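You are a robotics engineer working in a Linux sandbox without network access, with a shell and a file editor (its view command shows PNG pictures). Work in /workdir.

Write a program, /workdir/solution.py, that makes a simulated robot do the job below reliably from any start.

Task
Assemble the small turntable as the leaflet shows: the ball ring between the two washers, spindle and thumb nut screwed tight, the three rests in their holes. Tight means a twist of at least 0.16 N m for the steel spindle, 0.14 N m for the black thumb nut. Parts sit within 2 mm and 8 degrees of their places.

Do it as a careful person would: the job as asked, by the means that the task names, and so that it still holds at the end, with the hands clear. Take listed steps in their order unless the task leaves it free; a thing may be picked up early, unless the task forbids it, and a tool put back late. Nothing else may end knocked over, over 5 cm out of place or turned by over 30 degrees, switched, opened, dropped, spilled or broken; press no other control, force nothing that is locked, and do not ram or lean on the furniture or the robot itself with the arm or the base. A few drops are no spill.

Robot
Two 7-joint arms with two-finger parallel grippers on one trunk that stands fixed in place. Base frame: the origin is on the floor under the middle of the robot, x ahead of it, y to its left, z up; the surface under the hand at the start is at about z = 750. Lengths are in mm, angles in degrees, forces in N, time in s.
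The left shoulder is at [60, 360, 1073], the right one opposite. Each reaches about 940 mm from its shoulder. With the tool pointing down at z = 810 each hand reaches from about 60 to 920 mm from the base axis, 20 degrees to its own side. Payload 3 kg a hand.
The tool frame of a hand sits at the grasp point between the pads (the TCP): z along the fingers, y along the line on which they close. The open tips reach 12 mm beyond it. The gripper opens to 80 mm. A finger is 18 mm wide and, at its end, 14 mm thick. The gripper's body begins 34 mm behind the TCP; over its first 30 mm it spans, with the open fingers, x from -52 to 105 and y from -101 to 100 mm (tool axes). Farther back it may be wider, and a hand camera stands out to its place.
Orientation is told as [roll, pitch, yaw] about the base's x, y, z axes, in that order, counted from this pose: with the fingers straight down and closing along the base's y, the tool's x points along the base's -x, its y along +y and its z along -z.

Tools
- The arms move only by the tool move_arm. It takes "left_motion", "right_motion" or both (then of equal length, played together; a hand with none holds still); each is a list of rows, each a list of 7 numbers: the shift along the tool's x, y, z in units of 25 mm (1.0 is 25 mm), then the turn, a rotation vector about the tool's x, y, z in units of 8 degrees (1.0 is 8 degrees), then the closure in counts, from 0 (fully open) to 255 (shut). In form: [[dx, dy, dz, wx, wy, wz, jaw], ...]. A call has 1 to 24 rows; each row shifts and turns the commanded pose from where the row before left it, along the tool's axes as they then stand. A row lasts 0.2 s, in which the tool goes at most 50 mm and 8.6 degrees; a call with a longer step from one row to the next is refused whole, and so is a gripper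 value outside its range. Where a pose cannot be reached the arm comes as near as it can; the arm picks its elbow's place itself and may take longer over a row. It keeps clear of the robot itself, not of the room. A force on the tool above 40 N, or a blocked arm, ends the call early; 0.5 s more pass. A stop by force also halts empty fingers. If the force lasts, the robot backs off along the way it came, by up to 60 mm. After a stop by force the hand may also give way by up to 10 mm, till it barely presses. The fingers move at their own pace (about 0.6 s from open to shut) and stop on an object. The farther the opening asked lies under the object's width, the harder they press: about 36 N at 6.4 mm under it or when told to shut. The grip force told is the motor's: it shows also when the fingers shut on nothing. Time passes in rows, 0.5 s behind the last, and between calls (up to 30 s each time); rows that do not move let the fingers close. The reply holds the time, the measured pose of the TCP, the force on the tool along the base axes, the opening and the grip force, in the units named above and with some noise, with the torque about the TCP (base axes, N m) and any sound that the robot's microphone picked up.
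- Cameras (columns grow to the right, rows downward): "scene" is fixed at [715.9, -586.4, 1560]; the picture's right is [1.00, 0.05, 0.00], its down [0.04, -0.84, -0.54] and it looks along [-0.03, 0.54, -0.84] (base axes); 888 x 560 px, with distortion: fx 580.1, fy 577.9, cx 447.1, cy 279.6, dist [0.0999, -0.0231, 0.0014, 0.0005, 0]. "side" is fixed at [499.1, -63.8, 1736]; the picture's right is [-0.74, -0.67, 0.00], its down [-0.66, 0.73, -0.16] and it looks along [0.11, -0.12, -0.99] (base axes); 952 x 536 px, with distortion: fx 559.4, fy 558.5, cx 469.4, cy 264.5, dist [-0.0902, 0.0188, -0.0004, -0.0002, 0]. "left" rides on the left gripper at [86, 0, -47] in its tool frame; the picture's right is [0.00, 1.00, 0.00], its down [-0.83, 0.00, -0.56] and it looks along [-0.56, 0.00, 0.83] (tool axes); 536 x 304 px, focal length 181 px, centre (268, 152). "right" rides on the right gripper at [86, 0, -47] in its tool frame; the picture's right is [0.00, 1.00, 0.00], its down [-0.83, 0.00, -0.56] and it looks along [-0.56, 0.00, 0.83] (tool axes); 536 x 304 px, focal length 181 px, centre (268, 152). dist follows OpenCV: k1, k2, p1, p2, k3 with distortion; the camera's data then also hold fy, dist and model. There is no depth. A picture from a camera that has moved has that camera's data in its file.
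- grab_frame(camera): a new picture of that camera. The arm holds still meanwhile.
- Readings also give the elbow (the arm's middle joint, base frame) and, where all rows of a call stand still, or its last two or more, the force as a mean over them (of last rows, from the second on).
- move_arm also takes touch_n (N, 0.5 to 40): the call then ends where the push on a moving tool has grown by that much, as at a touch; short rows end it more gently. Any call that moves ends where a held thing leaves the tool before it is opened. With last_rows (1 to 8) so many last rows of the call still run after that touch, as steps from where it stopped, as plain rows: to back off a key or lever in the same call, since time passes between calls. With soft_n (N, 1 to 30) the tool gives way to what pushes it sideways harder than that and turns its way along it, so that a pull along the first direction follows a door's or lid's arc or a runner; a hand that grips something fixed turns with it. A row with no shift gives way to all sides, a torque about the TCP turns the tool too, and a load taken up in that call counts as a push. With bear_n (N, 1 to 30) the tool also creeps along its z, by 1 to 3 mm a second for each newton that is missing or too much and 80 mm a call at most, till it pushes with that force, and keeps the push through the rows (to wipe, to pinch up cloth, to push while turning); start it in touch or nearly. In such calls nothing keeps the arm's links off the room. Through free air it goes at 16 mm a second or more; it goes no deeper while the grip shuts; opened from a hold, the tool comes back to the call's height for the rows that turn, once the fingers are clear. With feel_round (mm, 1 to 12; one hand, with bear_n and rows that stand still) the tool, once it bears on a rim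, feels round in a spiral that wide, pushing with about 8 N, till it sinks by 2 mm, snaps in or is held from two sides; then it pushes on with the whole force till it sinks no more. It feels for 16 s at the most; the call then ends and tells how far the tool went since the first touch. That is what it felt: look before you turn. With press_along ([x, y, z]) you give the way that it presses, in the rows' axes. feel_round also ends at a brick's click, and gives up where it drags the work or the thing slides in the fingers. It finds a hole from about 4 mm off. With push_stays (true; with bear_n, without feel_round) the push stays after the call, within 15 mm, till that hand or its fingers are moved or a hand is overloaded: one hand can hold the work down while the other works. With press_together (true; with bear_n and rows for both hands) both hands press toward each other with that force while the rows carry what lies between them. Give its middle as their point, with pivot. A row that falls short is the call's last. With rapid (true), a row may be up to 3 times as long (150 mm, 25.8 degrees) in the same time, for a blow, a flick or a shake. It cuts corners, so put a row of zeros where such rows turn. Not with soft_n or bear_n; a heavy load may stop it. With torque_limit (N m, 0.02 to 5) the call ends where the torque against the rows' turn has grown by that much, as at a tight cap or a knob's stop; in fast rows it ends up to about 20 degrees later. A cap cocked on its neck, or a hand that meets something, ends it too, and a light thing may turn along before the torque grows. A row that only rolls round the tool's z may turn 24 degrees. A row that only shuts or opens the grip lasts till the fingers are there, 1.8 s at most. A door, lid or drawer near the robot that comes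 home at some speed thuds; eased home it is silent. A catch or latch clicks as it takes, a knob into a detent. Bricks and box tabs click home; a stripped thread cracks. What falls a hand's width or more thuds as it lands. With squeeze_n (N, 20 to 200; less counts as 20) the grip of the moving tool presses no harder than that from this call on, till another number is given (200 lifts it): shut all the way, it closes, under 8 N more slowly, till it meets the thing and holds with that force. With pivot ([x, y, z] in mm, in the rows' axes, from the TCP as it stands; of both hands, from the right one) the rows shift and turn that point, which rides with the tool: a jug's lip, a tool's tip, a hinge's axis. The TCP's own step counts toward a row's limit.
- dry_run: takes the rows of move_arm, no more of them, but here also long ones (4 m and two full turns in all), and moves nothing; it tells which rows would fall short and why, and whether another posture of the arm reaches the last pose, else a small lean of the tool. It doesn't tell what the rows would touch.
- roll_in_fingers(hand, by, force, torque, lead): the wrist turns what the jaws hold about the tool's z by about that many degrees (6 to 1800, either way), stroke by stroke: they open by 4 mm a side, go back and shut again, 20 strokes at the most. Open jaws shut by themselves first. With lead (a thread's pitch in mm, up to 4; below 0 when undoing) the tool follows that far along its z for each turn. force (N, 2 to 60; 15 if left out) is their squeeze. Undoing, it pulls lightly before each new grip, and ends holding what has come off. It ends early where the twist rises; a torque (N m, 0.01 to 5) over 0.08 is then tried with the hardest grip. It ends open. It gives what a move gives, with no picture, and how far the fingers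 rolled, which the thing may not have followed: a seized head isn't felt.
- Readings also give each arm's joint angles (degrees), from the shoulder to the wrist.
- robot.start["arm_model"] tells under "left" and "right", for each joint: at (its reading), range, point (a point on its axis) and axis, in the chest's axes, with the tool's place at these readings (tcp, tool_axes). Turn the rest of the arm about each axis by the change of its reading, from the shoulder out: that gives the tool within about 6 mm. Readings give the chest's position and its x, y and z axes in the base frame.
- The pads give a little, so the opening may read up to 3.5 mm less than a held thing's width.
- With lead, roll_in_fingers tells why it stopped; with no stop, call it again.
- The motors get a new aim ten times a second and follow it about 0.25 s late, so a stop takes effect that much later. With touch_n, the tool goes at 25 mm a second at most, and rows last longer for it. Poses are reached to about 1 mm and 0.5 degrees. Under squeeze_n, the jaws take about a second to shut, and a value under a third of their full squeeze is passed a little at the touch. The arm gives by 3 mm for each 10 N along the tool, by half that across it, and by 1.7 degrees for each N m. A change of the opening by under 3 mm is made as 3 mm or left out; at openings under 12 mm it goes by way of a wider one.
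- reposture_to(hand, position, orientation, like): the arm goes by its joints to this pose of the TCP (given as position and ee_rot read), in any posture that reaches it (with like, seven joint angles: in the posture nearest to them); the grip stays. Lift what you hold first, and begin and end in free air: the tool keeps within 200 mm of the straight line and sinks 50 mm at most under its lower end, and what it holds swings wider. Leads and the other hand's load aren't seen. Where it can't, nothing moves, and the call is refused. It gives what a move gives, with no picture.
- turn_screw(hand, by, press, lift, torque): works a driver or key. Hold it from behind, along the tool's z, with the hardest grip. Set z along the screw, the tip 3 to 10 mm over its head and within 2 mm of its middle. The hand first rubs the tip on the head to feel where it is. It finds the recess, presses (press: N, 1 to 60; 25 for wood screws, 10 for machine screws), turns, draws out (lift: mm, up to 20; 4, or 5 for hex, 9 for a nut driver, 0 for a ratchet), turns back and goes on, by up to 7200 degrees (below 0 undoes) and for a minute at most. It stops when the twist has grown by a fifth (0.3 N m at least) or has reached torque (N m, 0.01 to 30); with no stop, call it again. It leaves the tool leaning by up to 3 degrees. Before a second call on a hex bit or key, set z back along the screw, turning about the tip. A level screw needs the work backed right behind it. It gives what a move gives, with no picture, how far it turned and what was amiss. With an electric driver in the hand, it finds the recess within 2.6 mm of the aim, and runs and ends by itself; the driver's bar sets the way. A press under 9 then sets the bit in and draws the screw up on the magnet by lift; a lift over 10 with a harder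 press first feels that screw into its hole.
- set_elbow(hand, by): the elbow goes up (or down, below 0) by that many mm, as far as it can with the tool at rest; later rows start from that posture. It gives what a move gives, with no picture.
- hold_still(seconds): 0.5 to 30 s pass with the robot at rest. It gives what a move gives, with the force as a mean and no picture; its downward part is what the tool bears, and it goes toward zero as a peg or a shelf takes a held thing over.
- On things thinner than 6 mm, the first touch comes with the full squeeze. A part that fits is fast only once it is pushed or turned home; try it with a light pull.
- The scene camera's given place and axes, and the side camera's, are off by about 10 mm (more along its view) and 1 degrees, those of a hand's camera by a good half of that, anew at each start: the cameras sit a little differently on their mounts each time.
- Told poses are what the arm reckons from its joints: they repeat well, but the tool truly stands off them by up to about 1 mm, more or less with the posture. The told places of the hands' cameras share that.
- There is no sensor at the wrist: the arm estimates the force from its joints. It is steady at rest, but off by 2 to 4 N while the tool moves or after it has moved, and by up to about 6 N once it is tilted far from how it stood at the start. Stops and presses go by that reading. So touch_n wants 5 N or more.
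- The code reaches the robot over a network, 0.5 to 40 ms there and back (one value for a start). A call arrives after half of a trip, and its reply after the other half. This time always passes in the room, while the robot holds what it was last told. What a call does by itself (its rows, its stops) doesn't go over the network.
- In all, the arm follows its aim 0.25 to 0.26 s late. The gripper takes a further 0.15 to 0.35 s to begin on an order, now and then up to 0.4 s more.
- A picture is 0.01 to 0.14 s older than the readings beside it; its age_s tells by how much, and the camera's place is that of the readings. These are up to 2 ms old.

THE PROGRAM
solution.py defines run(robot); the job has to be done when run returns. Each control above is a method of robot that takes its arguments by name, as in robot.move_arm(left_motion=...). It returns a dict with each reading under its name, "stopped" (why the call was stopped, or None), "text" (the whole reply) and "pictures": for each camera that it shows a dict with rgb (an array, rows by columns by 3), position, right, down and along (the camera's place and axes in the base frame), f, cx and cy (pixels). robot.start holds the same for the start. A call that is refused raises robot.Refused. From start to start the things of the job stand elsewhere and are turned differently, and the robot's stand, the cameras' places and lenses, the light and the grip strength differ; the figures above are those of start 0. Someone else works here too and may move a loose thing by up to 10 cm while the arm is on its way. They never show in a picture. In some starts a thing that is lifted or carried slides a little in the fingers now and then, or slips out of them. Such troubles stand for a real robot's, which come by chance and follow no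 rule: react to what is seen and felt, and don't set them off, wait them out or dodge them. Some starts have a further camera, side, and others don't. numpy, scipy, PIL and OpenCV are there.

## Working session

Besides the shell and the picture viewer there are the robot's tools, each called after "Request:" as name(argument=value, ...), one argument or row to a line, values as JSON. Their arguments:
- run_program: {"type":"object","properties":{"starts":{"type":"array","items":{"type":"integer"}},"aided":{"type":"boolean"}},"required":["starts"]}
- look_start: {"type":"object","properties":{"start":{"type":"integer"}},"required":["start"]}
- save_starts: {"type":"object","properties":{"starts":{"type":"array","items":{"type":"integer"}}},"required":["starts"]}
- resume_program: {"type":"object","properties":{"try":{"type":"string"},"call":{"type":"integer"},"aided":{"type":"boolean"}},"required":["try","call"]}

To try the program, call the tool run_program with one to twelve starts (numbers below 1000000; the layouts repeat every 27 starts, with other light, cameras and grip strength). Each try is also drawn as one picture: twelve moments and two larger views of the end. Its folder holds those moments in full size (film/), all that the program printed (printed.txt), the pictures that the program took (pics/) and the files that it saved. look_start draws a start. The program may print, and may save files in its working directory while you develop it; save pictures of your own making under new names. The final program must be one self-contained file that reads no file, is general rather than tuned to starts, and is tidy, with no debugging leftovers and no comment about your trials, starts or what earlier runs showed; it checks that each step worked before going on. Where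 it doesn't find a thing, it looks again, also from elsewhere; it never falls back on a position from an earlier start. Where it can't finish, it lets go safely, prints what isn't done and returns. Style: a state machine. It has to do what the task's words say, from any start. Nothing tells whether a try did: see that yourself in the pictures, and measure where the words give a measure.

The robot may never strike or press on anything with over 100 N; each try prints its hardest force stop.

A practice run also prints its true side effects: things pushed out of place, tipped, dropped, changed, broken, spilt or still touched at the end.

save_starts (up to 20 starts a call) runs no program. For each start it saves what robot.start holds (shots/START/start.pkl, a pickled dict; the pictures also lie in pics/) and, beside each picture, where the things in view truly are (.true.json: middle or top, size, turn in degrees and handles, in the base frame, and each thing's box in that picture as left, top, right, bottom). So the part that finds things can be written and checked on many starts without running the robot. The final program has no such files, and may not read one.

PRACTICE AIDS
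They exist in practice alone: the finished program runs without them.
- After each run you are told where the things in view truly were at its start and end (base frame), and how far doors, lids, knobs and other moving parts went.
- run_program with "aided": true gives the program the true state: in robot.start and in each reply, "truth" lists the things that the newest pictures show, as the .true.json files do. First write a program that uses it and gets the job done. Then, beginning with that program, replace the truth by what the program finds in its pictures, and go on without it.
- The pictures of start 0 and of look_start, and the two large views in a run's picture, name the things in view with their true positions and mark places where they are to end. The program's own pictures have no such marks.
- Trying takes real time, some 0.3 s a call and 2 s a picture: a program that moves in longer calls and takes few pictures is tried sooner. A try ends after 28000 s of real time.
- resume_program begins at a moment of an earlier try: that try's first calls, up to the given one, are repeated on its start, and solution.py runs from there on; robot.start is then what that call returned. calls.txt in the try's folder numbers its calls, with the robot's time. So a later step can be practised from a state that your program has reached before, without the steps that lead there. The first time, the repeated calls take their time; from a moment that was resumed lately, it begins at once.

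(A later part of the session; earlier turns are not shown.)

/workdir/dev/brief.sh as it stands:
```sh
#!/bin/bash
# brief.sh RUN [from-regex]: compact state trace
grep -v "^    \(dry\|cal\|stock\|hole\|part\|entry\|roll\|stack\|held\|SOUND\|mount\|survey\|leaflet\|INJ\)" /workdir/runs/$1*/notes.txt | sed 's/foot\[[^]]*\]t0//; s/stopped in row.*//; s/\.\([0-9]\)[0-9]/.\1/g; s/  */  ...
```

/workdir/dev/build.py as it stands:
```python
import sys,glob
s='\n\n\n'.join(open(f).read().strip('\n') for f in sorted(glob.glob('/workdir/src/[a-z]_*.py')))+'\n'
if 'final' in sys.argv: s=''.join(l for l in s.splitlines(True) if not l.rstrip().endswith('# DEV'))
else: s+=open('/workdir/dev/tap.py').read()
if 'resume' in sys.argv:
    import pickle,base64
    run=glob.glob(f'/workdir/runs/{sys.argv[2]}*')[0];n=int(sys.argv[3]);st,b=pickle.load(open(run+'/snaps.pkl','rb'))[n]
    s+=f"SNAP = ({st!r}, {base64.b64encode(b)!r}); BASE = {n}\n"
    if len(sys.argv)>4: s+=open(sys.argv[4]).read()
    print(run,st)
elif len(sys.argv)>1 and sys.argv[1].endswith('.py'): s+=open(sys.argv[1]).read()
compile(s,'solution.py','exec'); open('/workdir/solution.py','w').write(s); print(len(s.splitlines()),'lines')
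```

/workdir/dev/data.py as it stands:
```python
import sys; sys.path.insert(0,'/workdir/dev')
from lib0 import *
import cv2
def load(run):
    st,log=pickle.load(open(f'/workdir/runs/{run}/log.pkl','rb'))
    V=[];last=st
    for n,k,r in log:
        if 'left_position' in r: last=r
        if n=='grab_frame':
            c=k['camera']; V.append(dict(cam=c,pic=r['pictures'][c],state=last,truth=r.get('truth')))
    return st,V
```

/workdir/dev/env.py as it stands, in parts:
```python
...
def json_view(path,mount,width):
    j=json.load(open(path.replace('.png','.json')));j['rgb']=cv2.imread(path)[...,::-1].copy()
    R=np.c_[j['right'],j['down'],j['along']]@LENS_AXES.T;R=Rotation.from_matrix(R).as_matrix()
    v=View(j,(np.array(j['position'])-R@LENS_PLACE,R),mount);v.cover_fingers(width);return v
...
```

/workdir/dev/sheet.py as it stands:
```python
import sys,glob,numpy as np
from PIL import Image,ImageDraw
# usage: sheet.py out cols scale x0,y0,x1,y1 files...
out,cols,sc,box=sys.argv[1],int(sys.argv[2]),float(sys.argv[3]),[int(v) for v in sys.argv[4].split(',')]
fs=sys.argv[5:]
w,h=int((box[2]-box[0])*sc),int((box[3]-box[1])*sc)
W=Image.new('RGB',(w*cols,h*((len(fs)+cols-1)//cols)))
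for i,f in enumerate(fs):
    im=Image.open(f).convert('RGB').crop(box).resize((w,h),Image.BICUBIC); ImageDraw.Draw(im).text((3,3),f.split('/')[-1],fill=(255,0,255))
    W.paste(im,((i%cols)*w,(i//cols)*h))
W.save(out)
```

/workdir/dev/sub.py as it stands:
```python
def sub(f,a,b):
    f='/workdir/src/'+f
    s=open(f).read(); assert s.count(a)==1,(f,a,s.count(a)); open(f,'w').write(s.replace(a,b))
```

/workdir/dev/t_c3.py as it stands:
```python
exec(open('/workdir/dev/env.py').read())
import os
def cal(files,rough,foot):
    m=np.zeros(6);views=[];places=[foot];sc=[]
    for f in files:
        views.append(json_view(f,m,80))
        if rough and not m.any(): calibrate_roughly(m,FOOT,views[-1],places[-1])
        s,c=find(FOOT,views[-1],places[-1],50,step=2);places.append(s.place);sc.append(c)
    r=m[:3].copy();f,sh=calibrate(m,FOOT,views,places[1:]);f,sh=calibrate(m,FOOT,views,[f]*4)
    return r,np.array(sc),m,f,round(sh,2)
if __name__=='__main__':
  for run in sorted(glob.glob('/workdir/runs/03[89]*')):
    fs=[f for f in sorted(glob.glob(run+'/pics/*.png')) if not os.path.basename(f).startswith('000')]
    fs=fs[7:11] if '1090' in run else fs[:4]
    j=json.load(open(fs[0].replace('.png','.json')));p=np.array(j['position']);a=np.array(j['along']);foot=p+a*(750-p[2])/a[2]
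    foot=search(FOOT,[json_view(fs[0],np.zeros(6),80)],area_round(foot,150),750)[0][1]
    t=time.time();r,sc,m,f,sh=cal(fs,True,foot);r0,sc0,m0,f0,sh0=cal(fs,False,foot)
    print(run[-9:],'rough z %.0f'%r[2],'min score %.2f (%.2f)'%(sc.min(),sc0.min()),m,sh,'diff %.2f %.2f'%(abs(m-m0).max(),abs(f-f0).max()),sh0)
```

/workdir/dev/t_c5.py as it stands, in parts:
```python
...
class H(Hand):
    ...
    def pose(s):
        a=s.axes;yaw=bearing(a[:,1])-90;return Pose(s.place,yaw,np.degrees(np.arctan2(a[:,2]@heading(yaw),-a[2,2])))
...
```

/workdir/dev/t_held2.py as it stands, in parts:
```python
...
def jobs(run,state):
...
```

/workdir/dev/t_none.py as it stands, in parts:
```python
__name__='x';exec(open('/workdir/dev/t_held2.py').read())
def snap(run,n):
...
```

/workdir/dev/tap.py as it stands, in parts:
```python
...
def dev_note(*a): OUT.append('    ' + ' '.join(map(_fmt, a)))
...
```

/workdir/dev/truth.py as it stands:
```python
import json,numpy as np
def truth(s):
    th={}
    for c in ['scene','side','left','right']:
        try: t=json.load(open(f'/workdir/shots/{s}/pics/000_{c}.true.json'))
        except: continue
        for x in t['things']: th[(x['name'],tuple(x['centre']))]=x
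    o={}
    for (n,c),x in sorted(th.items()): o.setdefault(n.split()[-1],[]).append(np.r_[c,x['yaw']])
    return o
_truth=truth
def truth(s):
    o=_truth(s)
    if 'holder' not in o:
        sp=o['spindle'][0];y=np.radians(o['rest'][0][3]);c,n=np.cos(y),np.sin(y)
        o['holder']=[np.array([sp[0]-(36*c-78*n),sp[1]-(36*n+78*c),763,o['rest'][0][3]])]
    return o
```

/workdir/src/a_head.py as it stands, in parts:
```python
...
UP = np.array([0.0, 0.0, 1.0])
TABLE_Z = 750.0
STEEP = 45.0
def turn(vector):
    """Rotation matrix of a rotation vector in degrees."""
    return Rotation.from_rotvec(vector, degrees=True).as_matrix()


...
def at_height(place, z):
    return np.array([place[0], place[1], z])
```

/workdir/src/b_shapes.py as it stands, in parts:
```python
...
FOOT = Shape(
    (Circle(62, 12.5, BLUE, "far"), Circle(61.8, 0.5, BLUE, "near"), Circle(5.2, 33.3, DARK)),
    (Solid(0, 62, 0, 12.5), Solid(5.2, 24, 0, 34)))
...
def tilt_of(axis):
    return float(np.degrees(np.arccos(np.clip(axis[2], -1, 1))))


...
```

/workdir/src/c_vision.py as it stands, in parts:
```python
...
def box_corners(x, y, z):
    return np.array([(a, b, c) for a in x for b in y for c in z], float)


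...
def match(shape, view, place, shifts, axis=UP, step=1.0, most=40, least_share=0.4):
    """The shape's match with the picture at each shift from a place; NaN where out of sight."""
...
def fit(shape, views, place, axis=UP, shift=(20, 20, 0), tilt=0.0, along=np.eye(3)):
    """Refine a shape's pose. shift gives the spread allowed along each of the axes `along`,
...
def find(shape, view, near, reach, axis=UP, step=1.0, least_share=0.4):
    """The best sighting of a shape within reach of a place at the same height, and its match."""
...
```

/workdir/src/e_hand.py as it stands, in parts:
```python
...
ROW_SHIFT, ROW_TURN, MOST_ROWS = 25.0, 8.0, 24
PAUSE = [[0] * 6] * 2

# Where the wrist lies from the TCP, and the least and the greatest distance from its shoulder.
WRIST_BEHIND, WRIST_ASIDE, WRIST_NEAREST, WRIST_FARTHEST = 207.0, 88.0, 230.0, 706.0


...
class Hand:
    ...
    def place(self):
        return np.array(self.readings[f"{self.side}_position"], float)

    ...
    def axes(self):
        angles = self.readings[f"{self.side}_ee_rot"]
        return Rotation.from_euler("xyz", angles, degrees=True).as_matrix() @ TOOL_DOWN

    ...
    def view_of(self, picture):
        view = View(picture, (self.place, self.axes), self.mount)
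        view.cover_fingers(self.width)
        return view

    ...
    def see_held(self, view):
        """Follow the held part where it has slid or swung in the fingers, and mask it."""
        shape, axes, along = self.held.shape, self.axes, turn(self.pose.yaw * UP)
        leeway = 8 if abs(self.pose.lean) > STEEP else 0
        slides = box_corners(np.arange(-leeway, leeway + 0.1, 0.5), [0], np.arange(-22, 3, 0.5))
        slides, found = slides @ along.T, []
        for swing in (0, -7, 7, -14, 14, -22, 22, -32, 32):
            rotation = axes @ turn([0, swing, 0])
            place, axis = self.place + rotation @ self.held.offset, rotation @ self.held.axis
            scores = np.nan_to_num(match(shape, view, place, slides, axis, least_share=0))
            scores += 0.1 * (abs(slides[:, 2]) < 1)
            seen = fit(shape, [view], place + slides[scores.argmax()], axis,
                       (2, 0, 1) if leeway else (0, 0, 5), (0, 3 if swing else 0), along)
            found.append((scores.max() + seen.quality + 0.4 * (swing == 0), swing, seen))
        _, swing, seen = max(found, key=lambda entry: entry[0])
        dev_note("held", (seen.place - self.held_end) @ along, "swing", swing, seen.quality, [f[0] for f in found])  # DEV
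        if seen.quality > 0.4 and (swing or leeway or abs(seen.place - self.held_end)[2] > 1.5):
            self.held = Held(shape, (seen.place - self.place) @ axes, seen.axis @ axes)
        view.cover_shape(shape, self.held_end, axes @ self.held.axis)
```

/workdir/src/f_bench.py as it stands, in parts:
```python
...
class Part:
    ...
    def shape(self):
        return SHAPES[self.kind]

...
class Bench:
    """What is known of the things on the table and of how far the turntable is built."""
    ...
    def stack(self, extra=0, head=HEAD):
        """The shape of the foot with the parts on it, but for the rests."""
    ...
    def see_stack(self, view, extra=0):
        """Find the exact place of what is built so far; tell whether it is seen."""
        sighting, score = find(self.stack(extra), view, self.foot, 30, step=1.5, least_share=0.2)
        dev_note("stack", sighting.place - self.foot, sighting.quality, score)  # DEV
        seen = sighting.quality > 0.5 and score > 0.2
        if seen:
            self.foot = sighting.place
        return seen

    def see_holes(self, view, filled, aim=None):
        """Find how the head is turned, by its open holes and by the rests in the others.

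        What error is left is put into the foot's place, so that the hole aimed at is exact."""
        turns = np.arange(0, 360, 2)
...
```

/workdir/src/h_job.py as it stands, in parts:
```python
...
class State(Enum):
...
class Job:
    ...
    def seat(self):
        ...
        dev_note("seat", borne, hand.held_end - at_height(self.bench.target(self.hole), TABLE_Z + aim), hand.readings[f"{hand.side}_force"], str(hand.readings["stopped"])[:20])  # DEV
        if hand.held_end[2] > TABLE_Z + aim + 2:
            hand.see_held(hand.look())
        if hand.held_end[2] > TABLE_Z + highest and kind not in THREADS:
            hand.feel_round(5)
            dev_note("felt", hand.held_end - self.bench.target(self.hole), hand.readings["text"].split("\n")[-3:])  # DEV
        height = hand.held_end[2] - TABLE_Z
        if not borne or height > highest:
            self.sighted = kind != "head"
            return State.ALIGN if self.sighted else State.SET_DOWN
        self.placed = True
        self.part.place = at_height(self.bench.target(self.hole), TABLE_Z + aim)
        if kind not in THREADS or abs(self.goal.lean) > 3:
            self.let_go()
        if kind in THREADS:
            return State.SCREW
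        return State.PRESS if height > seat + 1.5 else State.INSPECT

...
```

View /workdir/view/a.png

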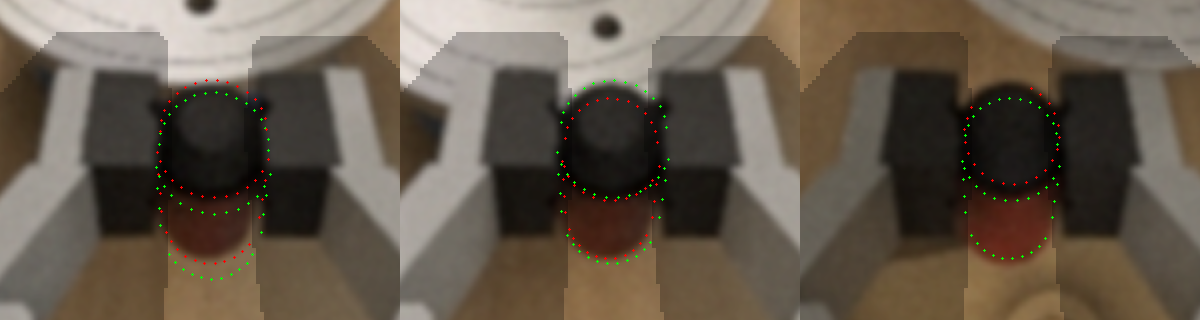

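```bash
cd /workdir; cat dev/t_held2.py; for d in runs/0[2-4]*; do [ -f $d/notes.txt ] && awk -v d=$(basename $d) '/goal/{s=($0 ~ /-(4[6-9]|[5-9][0-9])\.[0-9]+\) /); g=$0} s&&/ held /{print d, substr($0,1,60)} s&&/ seat /{print d, "     ", substr($0,1,48)} s&&/ felt /{print d,"      felt"}' $d/notes.txt; done | cut -c1-90 | tail -75
```

```text
exec(open('/workdir/dev/env.py').read())
import io
class _Old(tuple):
    def __new__(c,*a): return tuple.__new__(c,a)
class U(pickle.Unpickler):
    def persistent_load(s,k): return None if k=='robot' else s.readings if k=='readings' else _Old if k=='Pick' else globals()[k]
def jobs(run,state):
    st,log=pickle.load(open(run+'/log.pkl','rb'));snaps=pickle.load(open(run+'/snaps.pkl','rb'));base=min(snaps)
    marks=[int(m[1]) for m in re.finditer(rf'#(\d+) \S+ \S+ \S+ {state}',open(run+'/notes.txt').read())]
    for n in marks:
        if n not in snaps: continue
        end=min([k for k in snaps if k>n],default=10**6)-base
        g=[i for i in range(n-base,min(end,len(log))) if log[i][0]=='grab_frame']
        if not g: continue
        r=dict(st)
        for i in range(g[0]):
            if 'left_position' in log[i][2]: r=log[i][2]
        u=U(io.BytesIO(snaps[n][1]));u.readings=dict(r);yield n,u.load(),log[g[0]][2]
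if __name__=='__main__':
  errs=[]
  for run in sorted(glob.glob('/workdir/runs/0*')):
    if int(run.split('/')[-1][:3])<int(sys.argv[1]): continue
    for n,job,rep in jobs(run,'ALIGN'):
        h=job.hand
        if not h.held or not rep.get('truth'): continue
        v=h.view_of(rep['pictures'][h.side]);h.see_held(v);c=h.held_end+h.axes@h.held.axis*h.held.shape.height/2
        ts=[t for t in rep['truth'] if t['name'].endswith(job.part.kind)]
        if not ts: continue
        t=min(ts,key=lambda t:np.linalg.norm(t['centre']-c));e=c-t['centre'];tl=tilt_of(h.axes@h.held.axis);tt=min(t['tilt'],180-t['tilt']);errs.append(e)
        if np.linalg.norm(e)>2.2 or abs(tl-tt)>3 or abs(h.pose.lean)>45 or NOTES[-1][3]: print(run[-11:],n,job.part.kind,'lean%.0f'%h.pose.lean,'err',e.round(1),'tilt %.0f/%d'%(tl,tt),NOTES[-1][1].round(1),NOTES[-1][3],np.array(NOTES[-1][5]).round(2)[:7])
  print(len(errs),np.std(errs,0))
028_start2     held [-3.83  0.    1.  ] swing 0 0.65 (0.87 0.70 0.70 0.
028_start2           seat True [ 0.35 -0.2  -0.22] (0.30 0.20 13.
031_start8     DROPPED [680.5 -90.2 909.3] stopped in row 4 (right hand
031_start8     held [0.31 0.   0.4 ] swing 0 1.00 (0.97 0.63 0.73 0.69 
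031_start8           seat True [0.13 0.27 0.39] (4.60 0.10 3.50) 
032_start11     held [1.35 0.   0.48] swing 0 0.34 (0.61 0.53 0.51 0.45 
032_start11           seat True [-0.21  0.21  0.75] (-4.00 0.50 -2
033_start0     held [ 0.02 -0.    1.08] swing 0 1.00 (1.04 0.83 0.79 0.
033_start0           seat True [0.82 0.1  0.82] (0.00 -0.10 2.70)
034_start11     held [-15.66  -0.01  -6.02] swing 22 0.61 (0.86 0.71 0.7
035_start12     held [ 1.69 -0.   -1.07] swing 0 0.96 (2.16 1.62 1.52 1.
035_start12           seat True [0.52 0.59 0.11] (-2.70 -0.10 7.70
035_start14     held [ 0.18 -0.    0.85] swing 0 0.96 (2.13 1.60 1.31 1.
035_start14           seat True [ 0.47 -0.27  0.34] (3.20 1.10 5.4
035_start20     held [ 0.68 -0.    0.42] swing 0 0.79 (1.97 1.22 1.30 1.
035_start20           seat True [-0.01  0.01  0.54] (3.40 -0.20 2.
035_start24     held [ 2.01 -0.   -6.23] swing -7 0.76 (1.19 1.30 0.89 0
035_start24           seat True [ 0.16  0.72 -5.99] (-5.60 -0.80 0
035_start24     held [ 3.94 -0.   -0.74] swing 0 0.53 (1.71 1.60 0.98 1.
035_start24           seat True [0.44 0.07 5.75] (-0.70 -3.00 5.10
035_start24     held [ 1.09 -0.    0.33] swing 0 0.67 (1.81 1.57 1.16 1.
035_start24       felt
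041_start1090     held [ 1.01 -0.   -0.65] swing 0 0.83 (1.94 1.40 1.04 1.
041_start1090     held [ 0.04 -0.    0.36] swing 0 0.83 (2.01 1.25 1.18 0.
041_start1090     held [ 0.08 -0.    0.31] swing 0 0.83 (2.09 1.50 1.56 1.
041_start1090           seat True [ 0.56 -0.38  3.8 ] (-1.30 -3.00 3
041_start1090     held [ 0.32 -0.   -0.78] swing 0 0.86 (2.13 1.56 0.77 1.
```

```bash
cd /workdir; cat > dev/t_held3.py <<'E'
exec(open('/workdir/dev/t_held2.py').read().split("if __name__")[0])
from scipy.spatial.transform import Rotation as R_
def cases(first=28):
  for run in sorted(glob.glob('/workdir/runs/0*')):
    if int(run.split('/')[-1][:3])<first or not glob.glob(run+'/snaps.pkl'): continue
    try: js=list(jobs(run,'ALIGN'))
    except Exception as e: print(run,repr(e)[:80]);continue
    for n,job,rep in js:
        h=job.hand
        if not h.held or not rep.get('truth') or h.side not in rep['pictures']: continue
        c=h.held_end+h.axes@h.held.axis*h.held.shape.height/2
        ts=[t for t in rep['truth'] if t['name'].endswith(job.part.kind)]
        if not ts: continue
        t=min(ts,key=lambda t:np.linalg.norm(t['centre']-c))
        if np.linalg.norm(t['centre']-c)<40: yield run[-11:],n,job,rep,t
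if __name__=='__main__':
  for run,n,job,rep,t in cases():
    h=job.hand;A=turn(h.pose.yaw*UP);mid=lambda:h.held_end+h.axes@h.held.axis*h.held.shape.height/2
    e0=(t['centre']-mid())@A;t0=tilt_of(h.axes@h.held.axis)
    h.see_held(h.view_of(rep['pictures'][h.side]));e1=(t['centre']-mid())@A;tt=min(t['tilt'],180-t['tilt'])
    if abs(h.pose.lean)>45 or np.linalg.norm(e0)>2.5 or np.linalg.norm(e1)>2.2 or tt>3: print(run,n,job.part.kind,'lean%.0f'%h.pose.lean,'true-prior',e0.round(1),'true-seen',e1.round(1),'tilt %.0f %.0f/%d'%(t0,tilt_of(h.axes@h.held.axis),tt))
E
python dev/t_held3.py
```

```text
/028_start2 218 head lean-0 true-prior [ 0.5  0.8 -5.5] true-seen [0.5 0.8 0.4] tilt 0 0/0
/028_start2 243 nut lean15 true-prior [ 0.7  0.4 -3.6] true-seen [0.7 0.4 0.5] tilt 0 0/0
/028_start2 359 rest lean-68 true-prior [-3.7  0.  -0.2] true-seen [ 0.1  0.  -1.2] tilt 0 0/0
/029_start4 204 nut lean-0 true-prior [-1.3 -1.   1.5] true-seen [-1.3 -1.   1.5] tilt 0 0/0
/029_start8 294 head lean-0 true-prior [ 1.1 -0.4 -4.5] true-seen [ 1.1 -0.4  0.2] tilt 0 0/0
/029_start9 265 rest lean0 true-prior [-0.1  0.  -7.7] true-seen [-0.1  0.   0.6] tilt 0 0/1
/031_start8 528 rest lean-68 true-prior [-0.7 -0.2 -0.8] true-seen [-1.  -0.2 -1.2] tilt 0 0/0
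032_start11 68 spindle lean-76 true-prior [ 1.2 -0.1 -0.2] true-seen [ 1.2 -0.1 -0.2] tilt 0 0/1
/033_start0 451 rest lean-75 true-prior [ 0.5  0.6 -0.4] true-seen [ 0.5  0.6 -1.5] tilt 0 0/0
034_start11 669 rest lean-75 true-prior [ 1.2  0.4 -0.1] true-seen [0.5 0.4 0.6] tilt 0 0/1
035_start12 259 ring lean-0 true-prior [-2.1  0.2  1. ] true-seen [-2.1  0.2  1. ] tilt 0 0/0
035_start12 601 rest lean-75 true-prior [ 2.4  0.  -2.1] true-seen [ 0.7  0.  -1.1] tilt 0 0/0
035_start14 507 rest lean-75 true-prior [ 0.5 -0.   0.5] true-seen [ 0.4 -0.  -0.3] tilt 0 0/1
035_start20 568 rest lean-1 true-prior [-2.3  0.3  2.3] true-seen [-2.3  0.3  2.3] tilt 0 0/0
035_start20 730 rest lean-82 true-prior [ 0.7  0.4 -0.7] true-seen [ 0.1  0.4 -1.1] tilt 0 0/0
035_start24 65 spindle lean-72 true-prior [0.1 0.8 0.6] true-seen [1.3 0.8 7. ] tilt 0 5/0
035_start24 564 rest lean-90 true-prior [ 1.7  0.1 -6.4] true-seen [-2.2  0.1 -5.6] tilt 0 0/2
1_start1090 27 rest lean-68 true-prior [ 1.   0.2 -2.3] true-seen [ 0.   0.2 -1.6] tilt 0 0/1
1_start1090 32 rest lean-68 true-prior [-0.3  1.  -1.8] true-seen [-0.4  1.  -2.1] tilt 0 0/1
1_start1090 46 rest lean-68 true-prior [-0.5  0.5 -1.9] true-seen [-0.5  0.5 -2.2] tilt 0 0/0
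```

```bash
cd /workdir; grep -h "felt" runs/0[1-4]*/notes.txt | cut -c1-330 | sed 's/chest axes[^s]*//' | head -8; cat > dev/t_foot.py <<'E'
exec(open('/workdir/dev/env.py').read())
import os
exec(open('/workdir/dev/t_c3.py').read().split("if __name__")[0])
run=glob.glob('/workdir/runs/'+sys.argv[1]+'*')[0];foot=np.array([*eval(sys.argv[2]),750.])
fs=[f for f in sorted(glob.glob(run+'/pics/*.png')) if not os.path.basename(f).startswith('000')]
r,sc,m,foot,sh=cal(fs[:4],True,foot);b=Bench();b.done=6;out=[]
for f in fs[4:]:
    if not f.endswith(fs[0][-9:]): continue
    v=json_view(f,m,40);s,c=max((find(S,v,foot,20,least_share=.2) for S in (FOOT,b.stack())),key=lambda e:e[0].quality*e[1])
    if s.quality>.6 and c>.25: out.append(f'{os.path.basename(f)[:3]}:{s.place[0]:.0f},{s.place[1]:.0f}')
print(*out)
E
python dev/t_foot.py 039_start1085 "(567,-22)"
```

```text
    felt [-0.03  1.54 -0.3 ] (chest position: [0.1, 0.1, 1073.0] stopped in row 2 (right hand): it sank and bears again, or is held from two sides; the commanded pose is now the measured one)
    felt [ 3.32  2.02 -2.18] (chest position: [0.1, -0.1, 1073.0] stopped in row 2 (right hand): it sank and bears again, or is held from two sides; the commanded pose is now the measured one)
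    felt [-0.16  7.03 -1.52] (the right tool went since the first touch: [0.8, 6.1, -6.5] chest position: [-0.0, 0.1, 1073.0] 
015:568,-25 018:569,-23 035:567,-23 068:574,-29 118:574,-28 133:574,-29 186:574,-28 201:574,-28 208:574,-27 216:574,-28 231:574,-28 265:574,-28 270:576,-30 277:574,-28 296:574,-28 309:574,-28 322:574,-28 335:574,-27 343:574,-28 357:574,-28 366:574,-28 369:574,-28 371:573,-28 373:574,-28
```

```bash
cd /workdir; Q=runs/039_start1085; awk '$1>=20 && $1<=85{printf "%s:%.0f:%s ", $1,$2,substr($4,1,4)}' $Q/calls.txt; echo; ls $Q/pics/*.png | sed -n 9,18p | xargs -n1 basename | tr '\n' ' '; W=160 dev/brief.sh 040_start1085 | head -24; python dev/sheet.py view/a.png 3 1.5 130,90,410,290 $(ls $Q/pics/*.png | sed -n 10,15p)
```

```text
20:47:move 21:49:move 22:50:move 23:52:move 24:54:move 25:58:move 26:59:move 27:59:grab 28:60:move 29:62:move 30:63:move 31:64:move 32:66:move 33:67:move 34:68:move 35:69:move 36:70:move 37:71:move 38:74:move 39:126:roll 40:127:move 41:127:move 42:189:roll 43:190:move 44:190:move 45:246:roll 46:248:move 47:249:move 48:250:move 49:264:roll 50:265:move 51:267:move 52:269:move 53:269:grab 54:272:dry_ 55:272:dry_ 56:273:dry_ 57:274:dry_ 58:274:dry_ 59:274:dry_ 60:274:dry_ 61:274:dry_ 62:274:dry_ 63:274:dry_ 64:274:dry_ 65:274:dry_ 66:274:dry_ 67:274:dry_ 68:274:dry_ 69:274:dry_ 70:274:dry_ 71:277:dry_ 72:277:dry_ 73:277:dry_ 74:278:dry_ 75:278:dry_ 76:278:dry_ 77:278:dry_ 78:278:dry_ 79:278:dry_ 80:278:dry_ 81:278:dry_ 82:279:dry_ 83:279:dry_ 84:279:dry_ 85:279:dry_ 
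015_right.png 018_right.png 023_right.png 035_right.png 068_right.png 107_right.png 118_right.png 133_right.png 158_right.png 177_right.png #0 t0 0 spindle SURVEY 
#1 t5 0 spindle CALIBRATE 
#9 t20 0 spindle TAKE_STOCK 
#14 t31 0 spindle PLAN spindle[845, -106, 791]t0
 plan 27.8 ([ 846.3 -108.5 798. ] 0.0 15) (right (20 36.0 41) None)
#14 t31 0 spindle APPROACH 
#18 t46 0 spindle GRASP spindle[845, -106, 791]t0
 grasp [-0.6 -0.3 -0. ] 19.6 35.8
#22 t53 0 spindle ALIGN 
 goal 6.0 ([566.3 -22.9 825. ] 30.0 14.9) None
#26 t60 0 spindle SEAT spindle[568, -22, 853]t0
 seat True [-0.0 -0.5 -0.1 ] (-1.4 -0.3 -2.3) 
#30 t65 0 spindle SCREW 
#47 t230 0 spindle INSPECT spindle[566, -23, 809]t0
 inspect [-0.4 -0.2 0.6] 0.6 0.8
#50 t236 1 washer PLAN washer[681, -111, 776]t0 washer[741, -78, 776]t0
 plan 48.6 ([743.8 -79.2 780. ] 15.0 0) (right (40 56.0 2) None)
#84 t236 1 washer APPROACH 
#88 t251 1 washer GRASP washer[681, -111, 776]t0 washer[741, -78, 776]t0
 grasp [ 0.2 0.3 -0.6 ] 37.7 36.0
#92 t258 1 washer ALIGN 
 goal 35.9 ([565.7 -22.3 810.4 ] 30.0 -0.1) None
#96 t263 1 washer SEAT washer[681, -111, 776]t0 washer[566, -22, 872]t1
 seat 9.1
```

```bash
cd /workdir; python - <<'E'
exec(open('dev/sub.py').read())
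sub('e_hand.py','''        """Follow the held part where it has slid or swung in the fingers, and mask it."""
        shape, axes, along = self.held.shape, self.axes, turn(self.pose.yaw * UP)
        leeway = 8 if abs(self.pose.lean) > STEEP else 0
        slides = box_corners(np.arange(-leeway, leeway + 0.1, 0.5), [0], np.arange(-22, 3, 0.5))
        slides, found = slides @ along.T, []
        for swing in (0, -7, 7, -14, 14, -22, 22, -32, 32):
            rotation = axes @ turn([0, swing, 0])
            place, axis = self.place + rotation @ self.held.offset, rotation @ self.held.axis
            scores = np.nan_to_num(match(shape, view, place, slides, axis, least_share=0))
            scores += 0.1 * (abs(slides[:, 2]) < 1)
            seen = fit(shape, [view], place + slides[scores.argmax()], axis,
                       (2, 0, 1) if leeway else (0, 0, 5), (0, 3 if swing else 0), along)
''','''        """Follow the held part where it has slid or swung in the fingers, and mask it.

        A hand that is nearly level sees the part end on, which shows only how far out it is."""
        shape, axes, along = self.held.shape, self.axes, turn(self.pose.yaw * UP)
        end_on, found = abs(self.pose.lean) > STEEP, []
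        if end_on:
            slides, spread, swings = np.arange(-6, 6.1, 0.5)[:, None] * along[:, 0], (2, 0, 0), (0,)
        else:
            slides, spread, swings = np.arange(-22, 3, 0.5)[:, None] * UP, (0, 0, 5), SWINGS
        for swing in swings:
            rotation = axes @ turn([0, swing, 0])
            place, axis = self.place + rotation @ self.held.offset, rotation @ self.held.axis
            scores = np.nan_to_num(match(shape, view, place, slides, axis, least_share=0))
            scores += 0.1 * (np.linalg.norm(slides, axis=1) < 1)
            seen = fit(shape, [view], place + slides[scores.argmax()], axis, spread,
                       (0, 3 if swing else 0), along)
''')
sub('e_hand.py','(swing or leeway or abs','(swing or end_on or abs')
sub('e_hand.py','''PAUSE = [[0] * 6] * 2
''','''PAUSE = [[0] * 6] * 2

# The angles by which a held part may have swung between the pads.
SWINGS = (0, -7, 7, -14, 14, -22, 22, -32, 32)
''')
sub('f_bench.py','''        """Find the exact place of what is built so far; tell whether it is seen."""
        sighting, score = find(self.stack(extra), view, self.foot, 30, step=1.5, least_share=0.2)
        dev_note("stack", sighting.place - self.foot, sighting.quality, score)  # DEV
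        seen = sighting.quality > 0.5 and score > 0.2
        if seen:
            self.foot = sighting.place
        return seen
''','''        """Find the exact place of what is built so far; tell whether it is seen.

        What is left of the camera's error may make it look a little higher or lower."""
        for rise in (0, 2, -2):
            sighting, score = find(self.stack(extra), view, self.foot + rise * UP, 30, step=1.5,
                                   least_share=0.2)
            dev_note("stack", sighting.place - self.foot, sighting.quality, score)  # DEV
            if sighting.quality > 0.5 and score > 0.2:
                self.foot = at_height(sighting.place, TABLE_Z)
                return True
        return False
''')
sub('h_job.py','''            self.sighted = kind != "head"
            return State.ALIGN if self.sighted else State.SET_DOWN
''','''            # Each third miss calls for a fresh grasp and sighting; the head hides the stack.
            self.sighted = kind != "head" and self.attempt % 3 < 2
            return State.ALIGN if self.sighted else State.SET_DOWN
''')
E
python dev/t_held3.py | grep "lean-[4-9]\|tilt 0 [1-9]"; python dev/build.py dev/x_1090.py; python - <<'E'
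import re
s=open('/workdir/dev/x_1090.py').read()
print(s[-420:])
E
```

```text
/028_start2 359 rest lean-68 true-prior [-3.7  0.  -0.2] true-seen [ 0.3  0.  -0.2] tilt 0 0/0
/031_start8 528 rest lean-68 true-prior [-0.7 -0.2 -0.8] true-seen [-0.9 -0.2 -0.8] tilt 0 0/0
032_start11 68 spindle lean-76 true-prior [ 1.2 -0.1 -0.2] true-seen [ 1.2 -0.1 -0.2] tilt 0 0/1
/033_start0 451 rest lean-75 true-prior [ 0.5  0.6 -0.4] true-seen [ 0.8  0.6 -0.4] tilt 0 0/0
034_start11 669 rest lean-75 true-prior [ 1.2  0.4 -0.1] true-seen [ 0.3  0.4 -0.1] tilt 0 0/1
035_start12 601 rest lean-75 true-prior [ 2.4  0.  -2.1] true-seen [ 0.5  0.  -2.1] tilt 0 0/0
035_start14 507 rest lean-75 true-prior [ 0.5 -0.   0.5] true-seen [ 0.7 -0.   0.5] tilt 0 0/1
035_start20 730 rest lean-82 true-prior [ 0.7  0.4 -0.7] true-seen [ 0.2  0.4 -0.7] tilt 0 0/0
035_start24 65 spindle lean-72 true-prior [0.1 0.8 0.6] true-seen [0.1 0.8 0.6] tilt 0 0/0
035_start24 564 rest lean-90 true-prior [ 1.7  0.1 -6.4] true-seen [-2.5  0.1 -6.4] tilt 0 0/2
1_start1090 27 rest lean-68 true-prior [ 1.   0.2 -2.3] true-seen [-0.1  0.2 -2.3] tilt 0 0/1
1_start1090 32 rest lean-68 true-prior [-0.3  1.  -1.8] true-seen [-0.3  1.  -1.8] tilt 0 0/1
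1_start1090 46 rest lean-68 true-prior [-0.5  0.5 -1.9] true-seen [-0.5  0.5 -1.9] tilt 0 0/0
1997 lines
ount; job.sighted = True
    return job, parts
def _run(robot):
    job, parts = mk_job(robot, (641, 33), (714, -168, -35), (789, -125), (912, 154, -30), [5, -2.62, -12.89, .33, -.29, .02])
    b = job.bench; b.spots += [np.array([434., 124, 750]), np.array([571., -111, 750])]
    b.done = 7; b.filled = [0]; b.head_turn = 20.; b.loose = parts[5:7]; job.part = parts[5]; job.part.strayed = True
    job.run(State.HUNT)
```

```bash
cd /workdir; cat dev/x_slips.py; cat dev/brief.sh; rm -rf runs/00* runs/01*; python dev/build.py dev/x_slips.py
```

```text
SLIP = {}
_play = Hand.play
def _hook(job, state):
    if not SLIP:
        rng = np.random.default_rng(int(abs(job.hands[0].place[0]) * 10) + SEED)
        SLIP.update({k: int(rng.integers(7, 25)) for k in DROPS}); dev_note('SLIPS', dict(SLIP))
    SLIP['job'] = job
HOOK = _hook
def play(self, rows, **options):
    job = SLIP.get('job'); k = job and job.bench.done
    if self.held and SLIP.get(k) and not job.placed and not options:
        n = SLIP[k]
        if n <= len(rows) and n <= 20:
            SLIP[k] = 0
            m = self.motion(rows[:n + 2] + PAUSE + PAUSE); r = m[f'{self.side}_motion']
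            for row in r[max(n - 2, 0):]: row[6] = 255 * (1 - (self.width + 7) / 80)
            self.command('move_arm', **m); self.jaw = r[-1][6]
            dev_note('INJECTED'); raise Dropped
        SLIP[k] = max(n - len(rows), 1)
    return _play(self, rows, **options)
Hand.play = play
SEED, DROPS = 0, range(9)
#!/bin/bash
# brief.sh RUN [from-regex]: compact state trace
grep -v "^    \(dry\|cal\|stock\|hole\|part\|entry\|roll\|stack\|held\|SOUND\|mount\|survey\|leaflet\|INJ\)" /workdir/runs/$1*/notes.txt | sed 's/foot\[[^]]*\]t0//; s/stopped in row.*//; s/\.\([0-9]\)[0-9]/.\1/g; s/  */ /g' | cut -c1-${W:-150}
2001 lines
```

Request:
run_program(
  starts=[1090,2001,2002,2003,2004,2005,2006,2007],
  aided=true,
)

```text
start 1090: the program ran to its end; ended at 1526 s after 653 calls; force stops 1, the hardest at 40 N; side effects: none; picture: runs/042_start1090/film.png
truly, at the start (base frame, mm): iron turntable foot middle [642.0, 36.0, 767.0], turned -44.0 degrees; steel washer middle [644.0, -202.0, 776.0], turned -35.0 degrees; brass ball ring middle [722.0, -91.0, 777.0], turned -35.0 degrees; steel washer middle [683.0, -146.0, 776.0], turned -35.0 degrees; turntable head middle [434.0, 124.0, 761.0], turned -52.0 degrees; red pot rest middle [749.0, -181.0, 777.0], turned -35.0 degrees; red pot rest middle [723.0, -218.0, 777.0], turned -35.0 degrees; red pot rest middle [696.0, -256.0, 777.0], turned -35.0 degrees; steel spindle middle [789.0, -125.0, 791.0], turned 145.0 degrees; black thumb nut middle [571.0, -111.0, 755.0], turned -28.0 degrees; parts holder middle [714.0, -168.0, 763.0], turned -35.0 degrees; small turntable leaflet middle [912.0, 154.0, 883.0], turned -30.0 degrees
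truly, at the end (base frame, mm): iron turntable foot middle [642.0, 35.0, 767.0], turned -46.0 degrees; steel washer middle [642.0, 35.0, 798.0], turned 25.0 degrees; brass ball ring middle [642.0, 35.0, 803.0], turned -22.0 degrees; steel washer middle [642.0, 35.0, 808.0], turned -117.0 degrees; turntable head middle [642.0, 35.0, 821.0], turned -165.0 degrees; red pot rest middle [678.0, 70.0, 830.0], turned -11.0 degrees; red pot rest middle [655.0, -14.0, 830.0], turned 30.0 degrees; red pot rest middle [594.0, 48.0, 830.0], turned -59.0 degrees; steel spindle middle [642.0, 35.0, 809.0], turned 143.0 degrees; black thumb nut middle [642.0, 35.0, 840.0], turned -12.0 degrees
The spindle has slipped out of the fingers.
The spindle is tight: the twist rose to 0.28 N m.
The washer has slipped out of the fingers.
The ring has slipped out of the fingers.
The washer has slipped out of the fingers.
The head has slipped out of the fingers.
The nut has slipped out of the fingers.
The nut is tight: the twist rose to 0.26 N m.
The rest has slipped out of the fingers.
The rest has slipped out of the fingers.
The rest has slipped out of the fingers.
The turntable is assembled.

start 2001: the program ran to its end; ended at 837 s after 290 calls; force stops 0; side effects: none; picture: runs/042_start2001/film.png
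truly, at the start (base frame, mm): iron turntable foot middle [535.0, 29.0, 767.0], turned -20.0 degrees; steel washer middle [659.0, -72.0, 776.0], turned -80.0 degrees; brass ball ring middle [793.0, -48.0, 777.0], turned -80.0 degrees; steel washer middle [726.0, -60.0, 776.0], turned -80.0 degrees; turntable head middle [586.0, 228.0, 761.0], turned -42.0 degrees; red pot rest middle [749.0, -131.0, 777.0], turned -80.0 degrees; red pot rest middle [703.0, -139.0, 777.0], turned -80.0 degrees; red pot rest middle [658.0, -147.0, 777.0], turned -80.0 degrees; steel spindle middle [816.0, -119.0, 791.0], turned 100.0 degrees; black thumb nut middle [408.0, 69.0, 755.0], turned 58.0 degrees; parts holder middle [732.0, -97.0, 763.0], turned -80.0 degrees; small turntable leaflet middle [846.0, 301.0, 883.0], turned -46.0 degrees
truly, at the end (base frame, mm): iron turntable foot middle [535.0, 29.0, 767.0], turned -20.0 degrees; steel washer middle [659.0, -72.0, 776.0], turned -80.0 degrees; brass ball ring middle [793.0, -48.0, 777.0], turned -80.0 degrees; steel washer middle [729.0, -60.0, 778.0], turned -88.0 degrees; turntable head middle [586.0, 228.0, 761.0], turned -42.0 degrees; red pot rest middle [759.0, -153.0, 774.0], turned -152.0 degrees; red pot rest middle [703.0, -139.0, 777.0], turned -80.0 degrees; red pot rest middle [658.0, -147.0, 777.0], turned -80.0 degrees; steel spindle middle [674.0, 68.0, 766.0], turned -61.0 degrees; black thumb nut middle [408.0, 69.0, 755.0], turned 58.0 degrees
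The spindle has slipped out of the fingers.
Not finished: PLAN was tried 10 times. Still to fit: spindle, washer, ring, washer, head, nut, rest, rest, rest.

start 2002: the program ran to its end; ended at 2579 s after 701 calls; force stops 0; side effects: none; picture: runs/042_start2002/film.png
truly, at the start (base frame, mm): iron turntable foot middle [720.0, -81.0, 767.0], turned -49.0 degrees; steel washer middle [756.0, -281.0, 776.0], turned -38.0 degrees; brass ball ring middle [840.0, -174.0, 777.0], turned -38.0 degrees; steel washer middle [798.0, -227.0, 776.0], turned -38.0 degrees; turntable head middle [576.0, 94.0, 761.0], turned 130.0 degrees; red pot rest middle [862.0, -265.0, 777.0], turned -38.0 degrees; red pot rest middle [834.0, -301.0, 777.0], turned -38.0 degrees; red pot rest middle [806.0, -338.0, 777.0], turned -38.0 degrees; steel spindle middle [904.0, -212.0, 791.0], turned 142.0 degrees; black thumb nut middle [520.0, -55.0, 755.0], turned -36.0 degrees
truly, at the end (base frame, mm): iron turntable foot middle [720.0, -81.0, 767.0], turned -49.0 degrees; steel washer middle [756.0, -281.0, 776.0], turned -38.0 degrees; brass ball ring middle [866.0, -198.0, 769.0], turned -66.0 degrees; steel washer middle [798.0, -227.0, 776.0], turned -38.0 degrees; turntable head middle [576.0, 94.0, 761.0], turned 130.0 degrees; red pot rest middle [862.0, -265.0, 777.0], turned -38.0 degrees; red pot rest middle [834.0, -301.0, 777.0], turned -38.0 degrees; red pot rest middle [806.0, -337.0, 777.0], turned -38.0 degrees; steel spindle middle [821.0, -93.0, 766.0], turned -129.0 degrees; black thumb nut middle [520.0, -55.0, 755.0], turned -36.0 degrees; door middle [546.0, 899.0, 999.0], turned to 0.0 degrees (shut 0.0, open 100.0)
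truly, parts that move: door turns from 0 (shut) to 100 (open) degrees: 0 at the start, 0 to 0 on the way, 0 at the end
The spindle has slipped out of the fingers.
Not finished: PLAN was tried 10 times. Still to fit: spindle, washer, ring, washer, head, nut, rest, rest, rest.

start 2003: the program ran to its end; ended at 1971 s after 871 calls; force stops 0; side effects: none; picture: runs/042_start2003/film.png
truly, at the start (base frame, mm): iron turntable foot middle [567.0, -22.0, 767.0], turned 138.0 degrees; steel washer middle [681.0, -111.0, 776.0], turned -61.0 degrees; brass ball ring middle [801.0, -46.0, 777.0], turned -61.0 degrees; steel washer middle [741.0, -78.0, 776.0], turned -61.0 degrees; turntable head middle [515.0, 215.0, 761.0], turned 117.0 degrees; red pot rest middle [785.0, -138.0, 777.0], turned -61.0 degrees; red pot rest middle [745.0, -160.0, 777.0], turned -61.0 degrees; red pot rest middle [705.0, -183.0, 777.0], turned -61.0 degrees; steel spindle middle [845.0, -106.0, 791.0], turned 119.0 degrees; black thumb nut middle [407.0, 91.0, 755.0], turned 115.0 degrees; small turntable leaflet middle [803.0, 306.0, 883.0], turned -37.0 degrees; parts holder middle [759.0, -112.0, 763.0], turned -61.0 degrees
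truly, at the end (base frame, mm): iron turntable foot middle [565.0, -26.0, 767.0], turned 133.0 degrees; steel washer middle [681.0, -111.0, 776.0], turned -61.0 degrees; brass ball ring middle [803.0, -5.0, 769.0], turned -155.0 degrees; steel washer middle [564.0, -25.0, 798.0], turned -45.0 degrees; turntable head middle [515.0, 215.0, 761.0], turned 117.0 degrees; red pot rest middle [785.0, -138.0, 777.0], turned -61.0 degrees; red pot rest middle [745.0, -160.0, 777.0], turned -61.0 degrees; red pot rest middle [705.0, -183.0, 777.0], turned -61.0 degrees; steel spindle middle [565.0, -26.0, 809.0], turned -48.0 degrees; black thumb nut middle [407.0, 91.0, 755.0], turned 115.0 degrees
The spindle has slipped out of the fingers.
The spindle is tight: the twist rose to 0.28 N m.
The washer has slipped out of the fingers.
The ring has slipped out of the fingers.
Not finished: PLAN was tried 10 times. Still to fit: ring, washer, head, nut, rest, rest, rest.

start 2004: the program ran to its end; ended at 2755 s after 938 calls; force stops 0; side effects: none; picture: runs/042_start2004/film.png
truly, at the start (base frame, mm): iron turntable foot middle [567.0, -35.0, 767.0], turned -48.0 degrees; steel washer middle [724.0, -140.0, 776.0], turned -21.0 degrees; brass ball ring middle [772.0, -12.0, 777.0], turned -21.0 degrees; steel washer middle [748.0, -76.0, 776.0], turned -21.0 degrees; turntable head middle [534.0, 232.0, 761.0], turned 180.0 degrees; red pot rest middle [821.0, -93.0, 777.0], turned -21.0 degrees; red pot rest middle [805.0, -136.0, 777.0], turned -21.0 degrees; red pot rest middle [788.0, -179.0, 777.0], turned -21.0 degrees; steel spindle middle [845.0, -29.0, 791.0], turned 159.0 degrees; black thumb nut middle [455.0, 25.0, 755.0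], turned 132.0 degrees; small turntable leaflet middle [904.0, 229.0, 883.0], turned -36.0 degrees; parts holder middle [784.0, -89.0, 763.0], turned -21.0 degrees
truly, at the end (base frame, mm): iron turntable foot middle [567.0, -35.0, 767.0], turned -48.0 degrees; steel washer middle [724.0, -140.0, 776.0], turned -21.0 degrees; brass ball ring middle [772.0, -12.0, 777.0], turned -21.0 degrees; steel washer middle [748.0, -76.0, 776.0], turned -21.0 degrees; turntable head middle [534.0, 232.0, 761.0], turned 180.0 degrees; red pot rest middle [821.0, -93.0, 777.0], turned -21.0 degrees; red pot rest middle [805.0, -136.0, 777.0], turned -21.0 degrees; red pot rest middle [788.0, -179.0, 777.0], turned -21.0 degrees; steel spindle middle [870.0, -79.0, 774.0], turned -107.0 degrees; black thumb nut middle [455.0, 25.0, 755.0], turned 132.0 degrees
truly, parts that move: door lever turns from 0 (shut) to 40 (open) degrees: -0 at the start, -0 to -0 on the way, -0 at the end
The spindle has slipped out of the fingers.
Not finished: PLAN was tried 10 times. Still to fit: spindle, washer, ring, washer, head, nut, rest, rest, rest.

start 2005: the program ran to its end; ended at 3513 s after 1165 calls; force stops 0; side effects: none; picture: runs/042_start2005/film.png
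truly, at the start (base frame, mm): iron turntable foot middle [701.0, -11.0, 767.0], turned 32.0 degrees; steel washer middle [752.0, -240.0, 776.0], turned -23.0 degrees; brass ball ring middle [806.0, -115.0, 777.0], turned -23.0 degrees; steel washer middle [779.0, -178.0, 776.0], turned -23.0 degrees; turntable head middle [561.0, -129.0, 761.0], turned -52.0 degrees; red pot rest middle [851.0, -197.0, 777.0], turned -23.0 degrees; red pot rest middle [833.0, -240.0, 777.0], turned -23.0 degrees; red pot rest middle [815.0, -282.0, 777.0], turned -23.0 degrees; steel spindle middle [878.0, -135.0, 791.0], turned 157.0 degrees; black thumb nut middle [460.0, -28.0, 755.0], turned -55.0 degrees; small turntable leaflet middle [788.0, 193.0, 883.0], turned -49.0 degrees
truly, at the end (base frame, mm): iron turntable foot middle [701.0, -12.0, 767.0], turned 30.0 degrees; steel washer middle [701.0, -12.0, 798.0], turned -104.0 degrees; brass ball ring middle [701.0, -12.0, 803.0], turned -14.0 degrees; steel washer middle [701.0, -12.0, 808.0], turned -14.0 degrees; turntable head middle [700.0, -12.0, 821.0], turned -50.0 degrees; red pot rest middle [710.0, -61.0, 830.0], turned 80.0 degrees; red pot rest middle [710.0, -81.0, 758.0], turned -71.0 degrees; red pot rest middle [653.0, 5.0, 830.0], turned -12.0 degrees; steel spindle middle [701.0, -12.0, 809.0], turned -90.0 degrees; black thumb nut middle [701.0, -12.0, 840.0], turned -76.0 degrees; door middle [511.0, 935.0, 999.0], turned to 0.0 degrees (shut 0.0, open 100.0); door lever middle [715.0, 731.0, 1021.0], turned to -0.0 degrees (shut 0.0, open 40.0)
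truly, parts that move: door lever turns from 0 (shut) to 40 (open) degrees: -0 at the start, -0 to -0 on the way, -0 at the end; door turns from 0 (shut) to 100 (open) degrees: 0 at the start, 0 to 0 on the way, 0 at the end
The spindle has slipped out of the fingers.
The spindle is tight: the twist rose to 0.28 N m.
The washer has slipped out of the fingers.
The ring has slipped out of the fingers.
The washer has slipped out of the fingers.
The head has slipped out of the fingers.
The nut has slipped out of the fingers.
The nut is tight: the twist rose to 0.26 N m.
The rest has slipped out of the fingers.
The rest has slipped out of the fingers.
The rest has slipped out of the fingers.
Not finished: HUNT was tried 10 times. Still to fit: rest.

start 2006: the program ran to its end; ended at 1449 s after 618 calls; force stops 0; side effects: none; picture: runs/042_start2006/film.png
truly, at the start (base frame, mm): iron turntable foot middle [687.0, 108.0, 767.0], turned 60.0 degrees; steel washer middle [687.0, -72.0, 776.0], turned -44.0 degrees; brass ball ring middle [782.0, 25.0, 777.0], turned -44.0 degrees; steel washer middle [734.0, -23.0, 776.0], turned -44.0 degrees; turntable head middle [517.0, 221.0, 761.0], turned -34.0 degrees; red pot rest middle [794.0, -68.0, 777.0], turned -44.0 degrees; red pot rest middle [762.0, -101.0, 777.0], turned -44.0 degrees; red pot rest middle [730.0, -134.0, 777.0], turned -44.0 degrees; steel spindle middle [842.0, -20.0, 791.0], turned 136.0 degrees; black thumb nut middle [498.0, 4.0, 755.0], turned 165.0 degrees; parts holder middle [762.0, -50.0, 763.0], turned -44.0 degrees; small turntable leaflet middle [862.0, 213.0, 883.0], turned -43.0 degrees
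truly, at the end (base frame, mm): iron turntable foot middle [684.0, 108.0, 767.0], turned 59.0 degrees; steel washer middle [684.0, 109.0, 798.0], turned 6.0 degrees; brass ball ring middle [684.0, 108.0, 803.0], turned -56.0 degrees; steel washer middle [684.0, 108.0, 808.0], turned -29.0 degrees; turntable head middle [684.0, 109.0, 821.0], turned -55.0 degrees; red pot rest middle [725.0, 137.0, 830.0], turned -101.0 degrees; red pot rest middle [688.0, 59.0, 830.0], turned -6.0 degrees; red pot rest middle [638.0, 130.0, 830.0], turned -53.0 degrees; steel spindle middle [684.0, 108.0, 809.0], turned -107.0 degrees; black thumb nut middle [684.0, 108.0, 840.0], turned 137.0 degrees
The spindle has slipped out of the fingers.
The spindle is tight: the twist rose to 0.28 N m.
The washer has slipped out of the fingers.
The ring has slipped out of the fingers.
The washer has slipped out of the fingers.
The head has slipped out of the fingers.
The nut has slipped out of the fingers.
The nut is tight: the twist rose to 0.26 N m.
The rest has slipped out of the fingers.
The rest has slipped out of the fingers.
The rest has slipped out of the fingers.
The turntable is assembled.

start 2007: the program ran to its end; ended at 2438 s after 1107 calls; force stops 0; side effects: none; picture: runs/042_start2007/film.png
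truly, at the start (base frame, mm): iron turntable foot middle [677.0, 127.0, 767.0], turned -144.0 degrees; steel washer middle [666.0, -106.0, 776.0], turned -47.0 degrees; brass ball ring middle [765.0, -13.0, 777.0], turned -47.0 degrees; steel washer middle [716.0, -60.0, 776.0], turned -47.0 degrees; turntable head middle [482.0, 202.0, 761.0], turned -138.0 degrees; red pot rest middle [773.0, -107.0, 777.0], turned -47.0 degrees; red pot rest middle [740.0, -138.0, 777.0], turned -47.0 degrees; red pot rest middle [706.0, -170.0, 777.0], turned -47.0 degrees; steel spindle middle [823.0, -61.0, 791.0], turned 133.0 degrees; black thumb nut middle [586.0, -30.0, 755.0], turned -82.0 degrees; small turntable leaflet middle [818.0, 321.0, 883.0], turned -56.0 degrees; parts holder middle [742.0, -87.0, 763.0], turned -47.0 degrees
truly, at the end (base frame, mm): iron turntable foot middle [675.0, 127.0, 767.0], turned -144.0 degrees; steel washer middle [689.0, 7.0, 770.0], turned -54.0 degrees; brass ball ring middle [675.0, 127.0, 803.0], turned -45.0 degrees; steel washer middle [675.0, 127.0, 798.0], turned 135.0 degrees; turntable head middle [482.0, 202.0, 761.0], turned -138.0 degrees; red pot rest middle [773.0, -107.0, 777.0], turned -47.0 degrees; red pot rest middle [740.0, -138.0, 777.0], turned -47.0 degrees; red pot rest middle [706.0, -170.0, 777.0], turned -47.0 degrees; steel spindle middle [675.0, 127.0, 809.0], turned -82.0 degrees; black thumb nut middle [586.0, -30.0, 755.0], turned -82.0 degrees
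The spindle has slipped out of the fingers.
The spindle is tight: the twist rose to 0.28 N m.
The washer has slipped out of the fingers.
The ring has slipped out of the fingers.
Not finished: PLAN was tried 10 times. Still to fit: washer, head, nut, rest, rest, rest.
```

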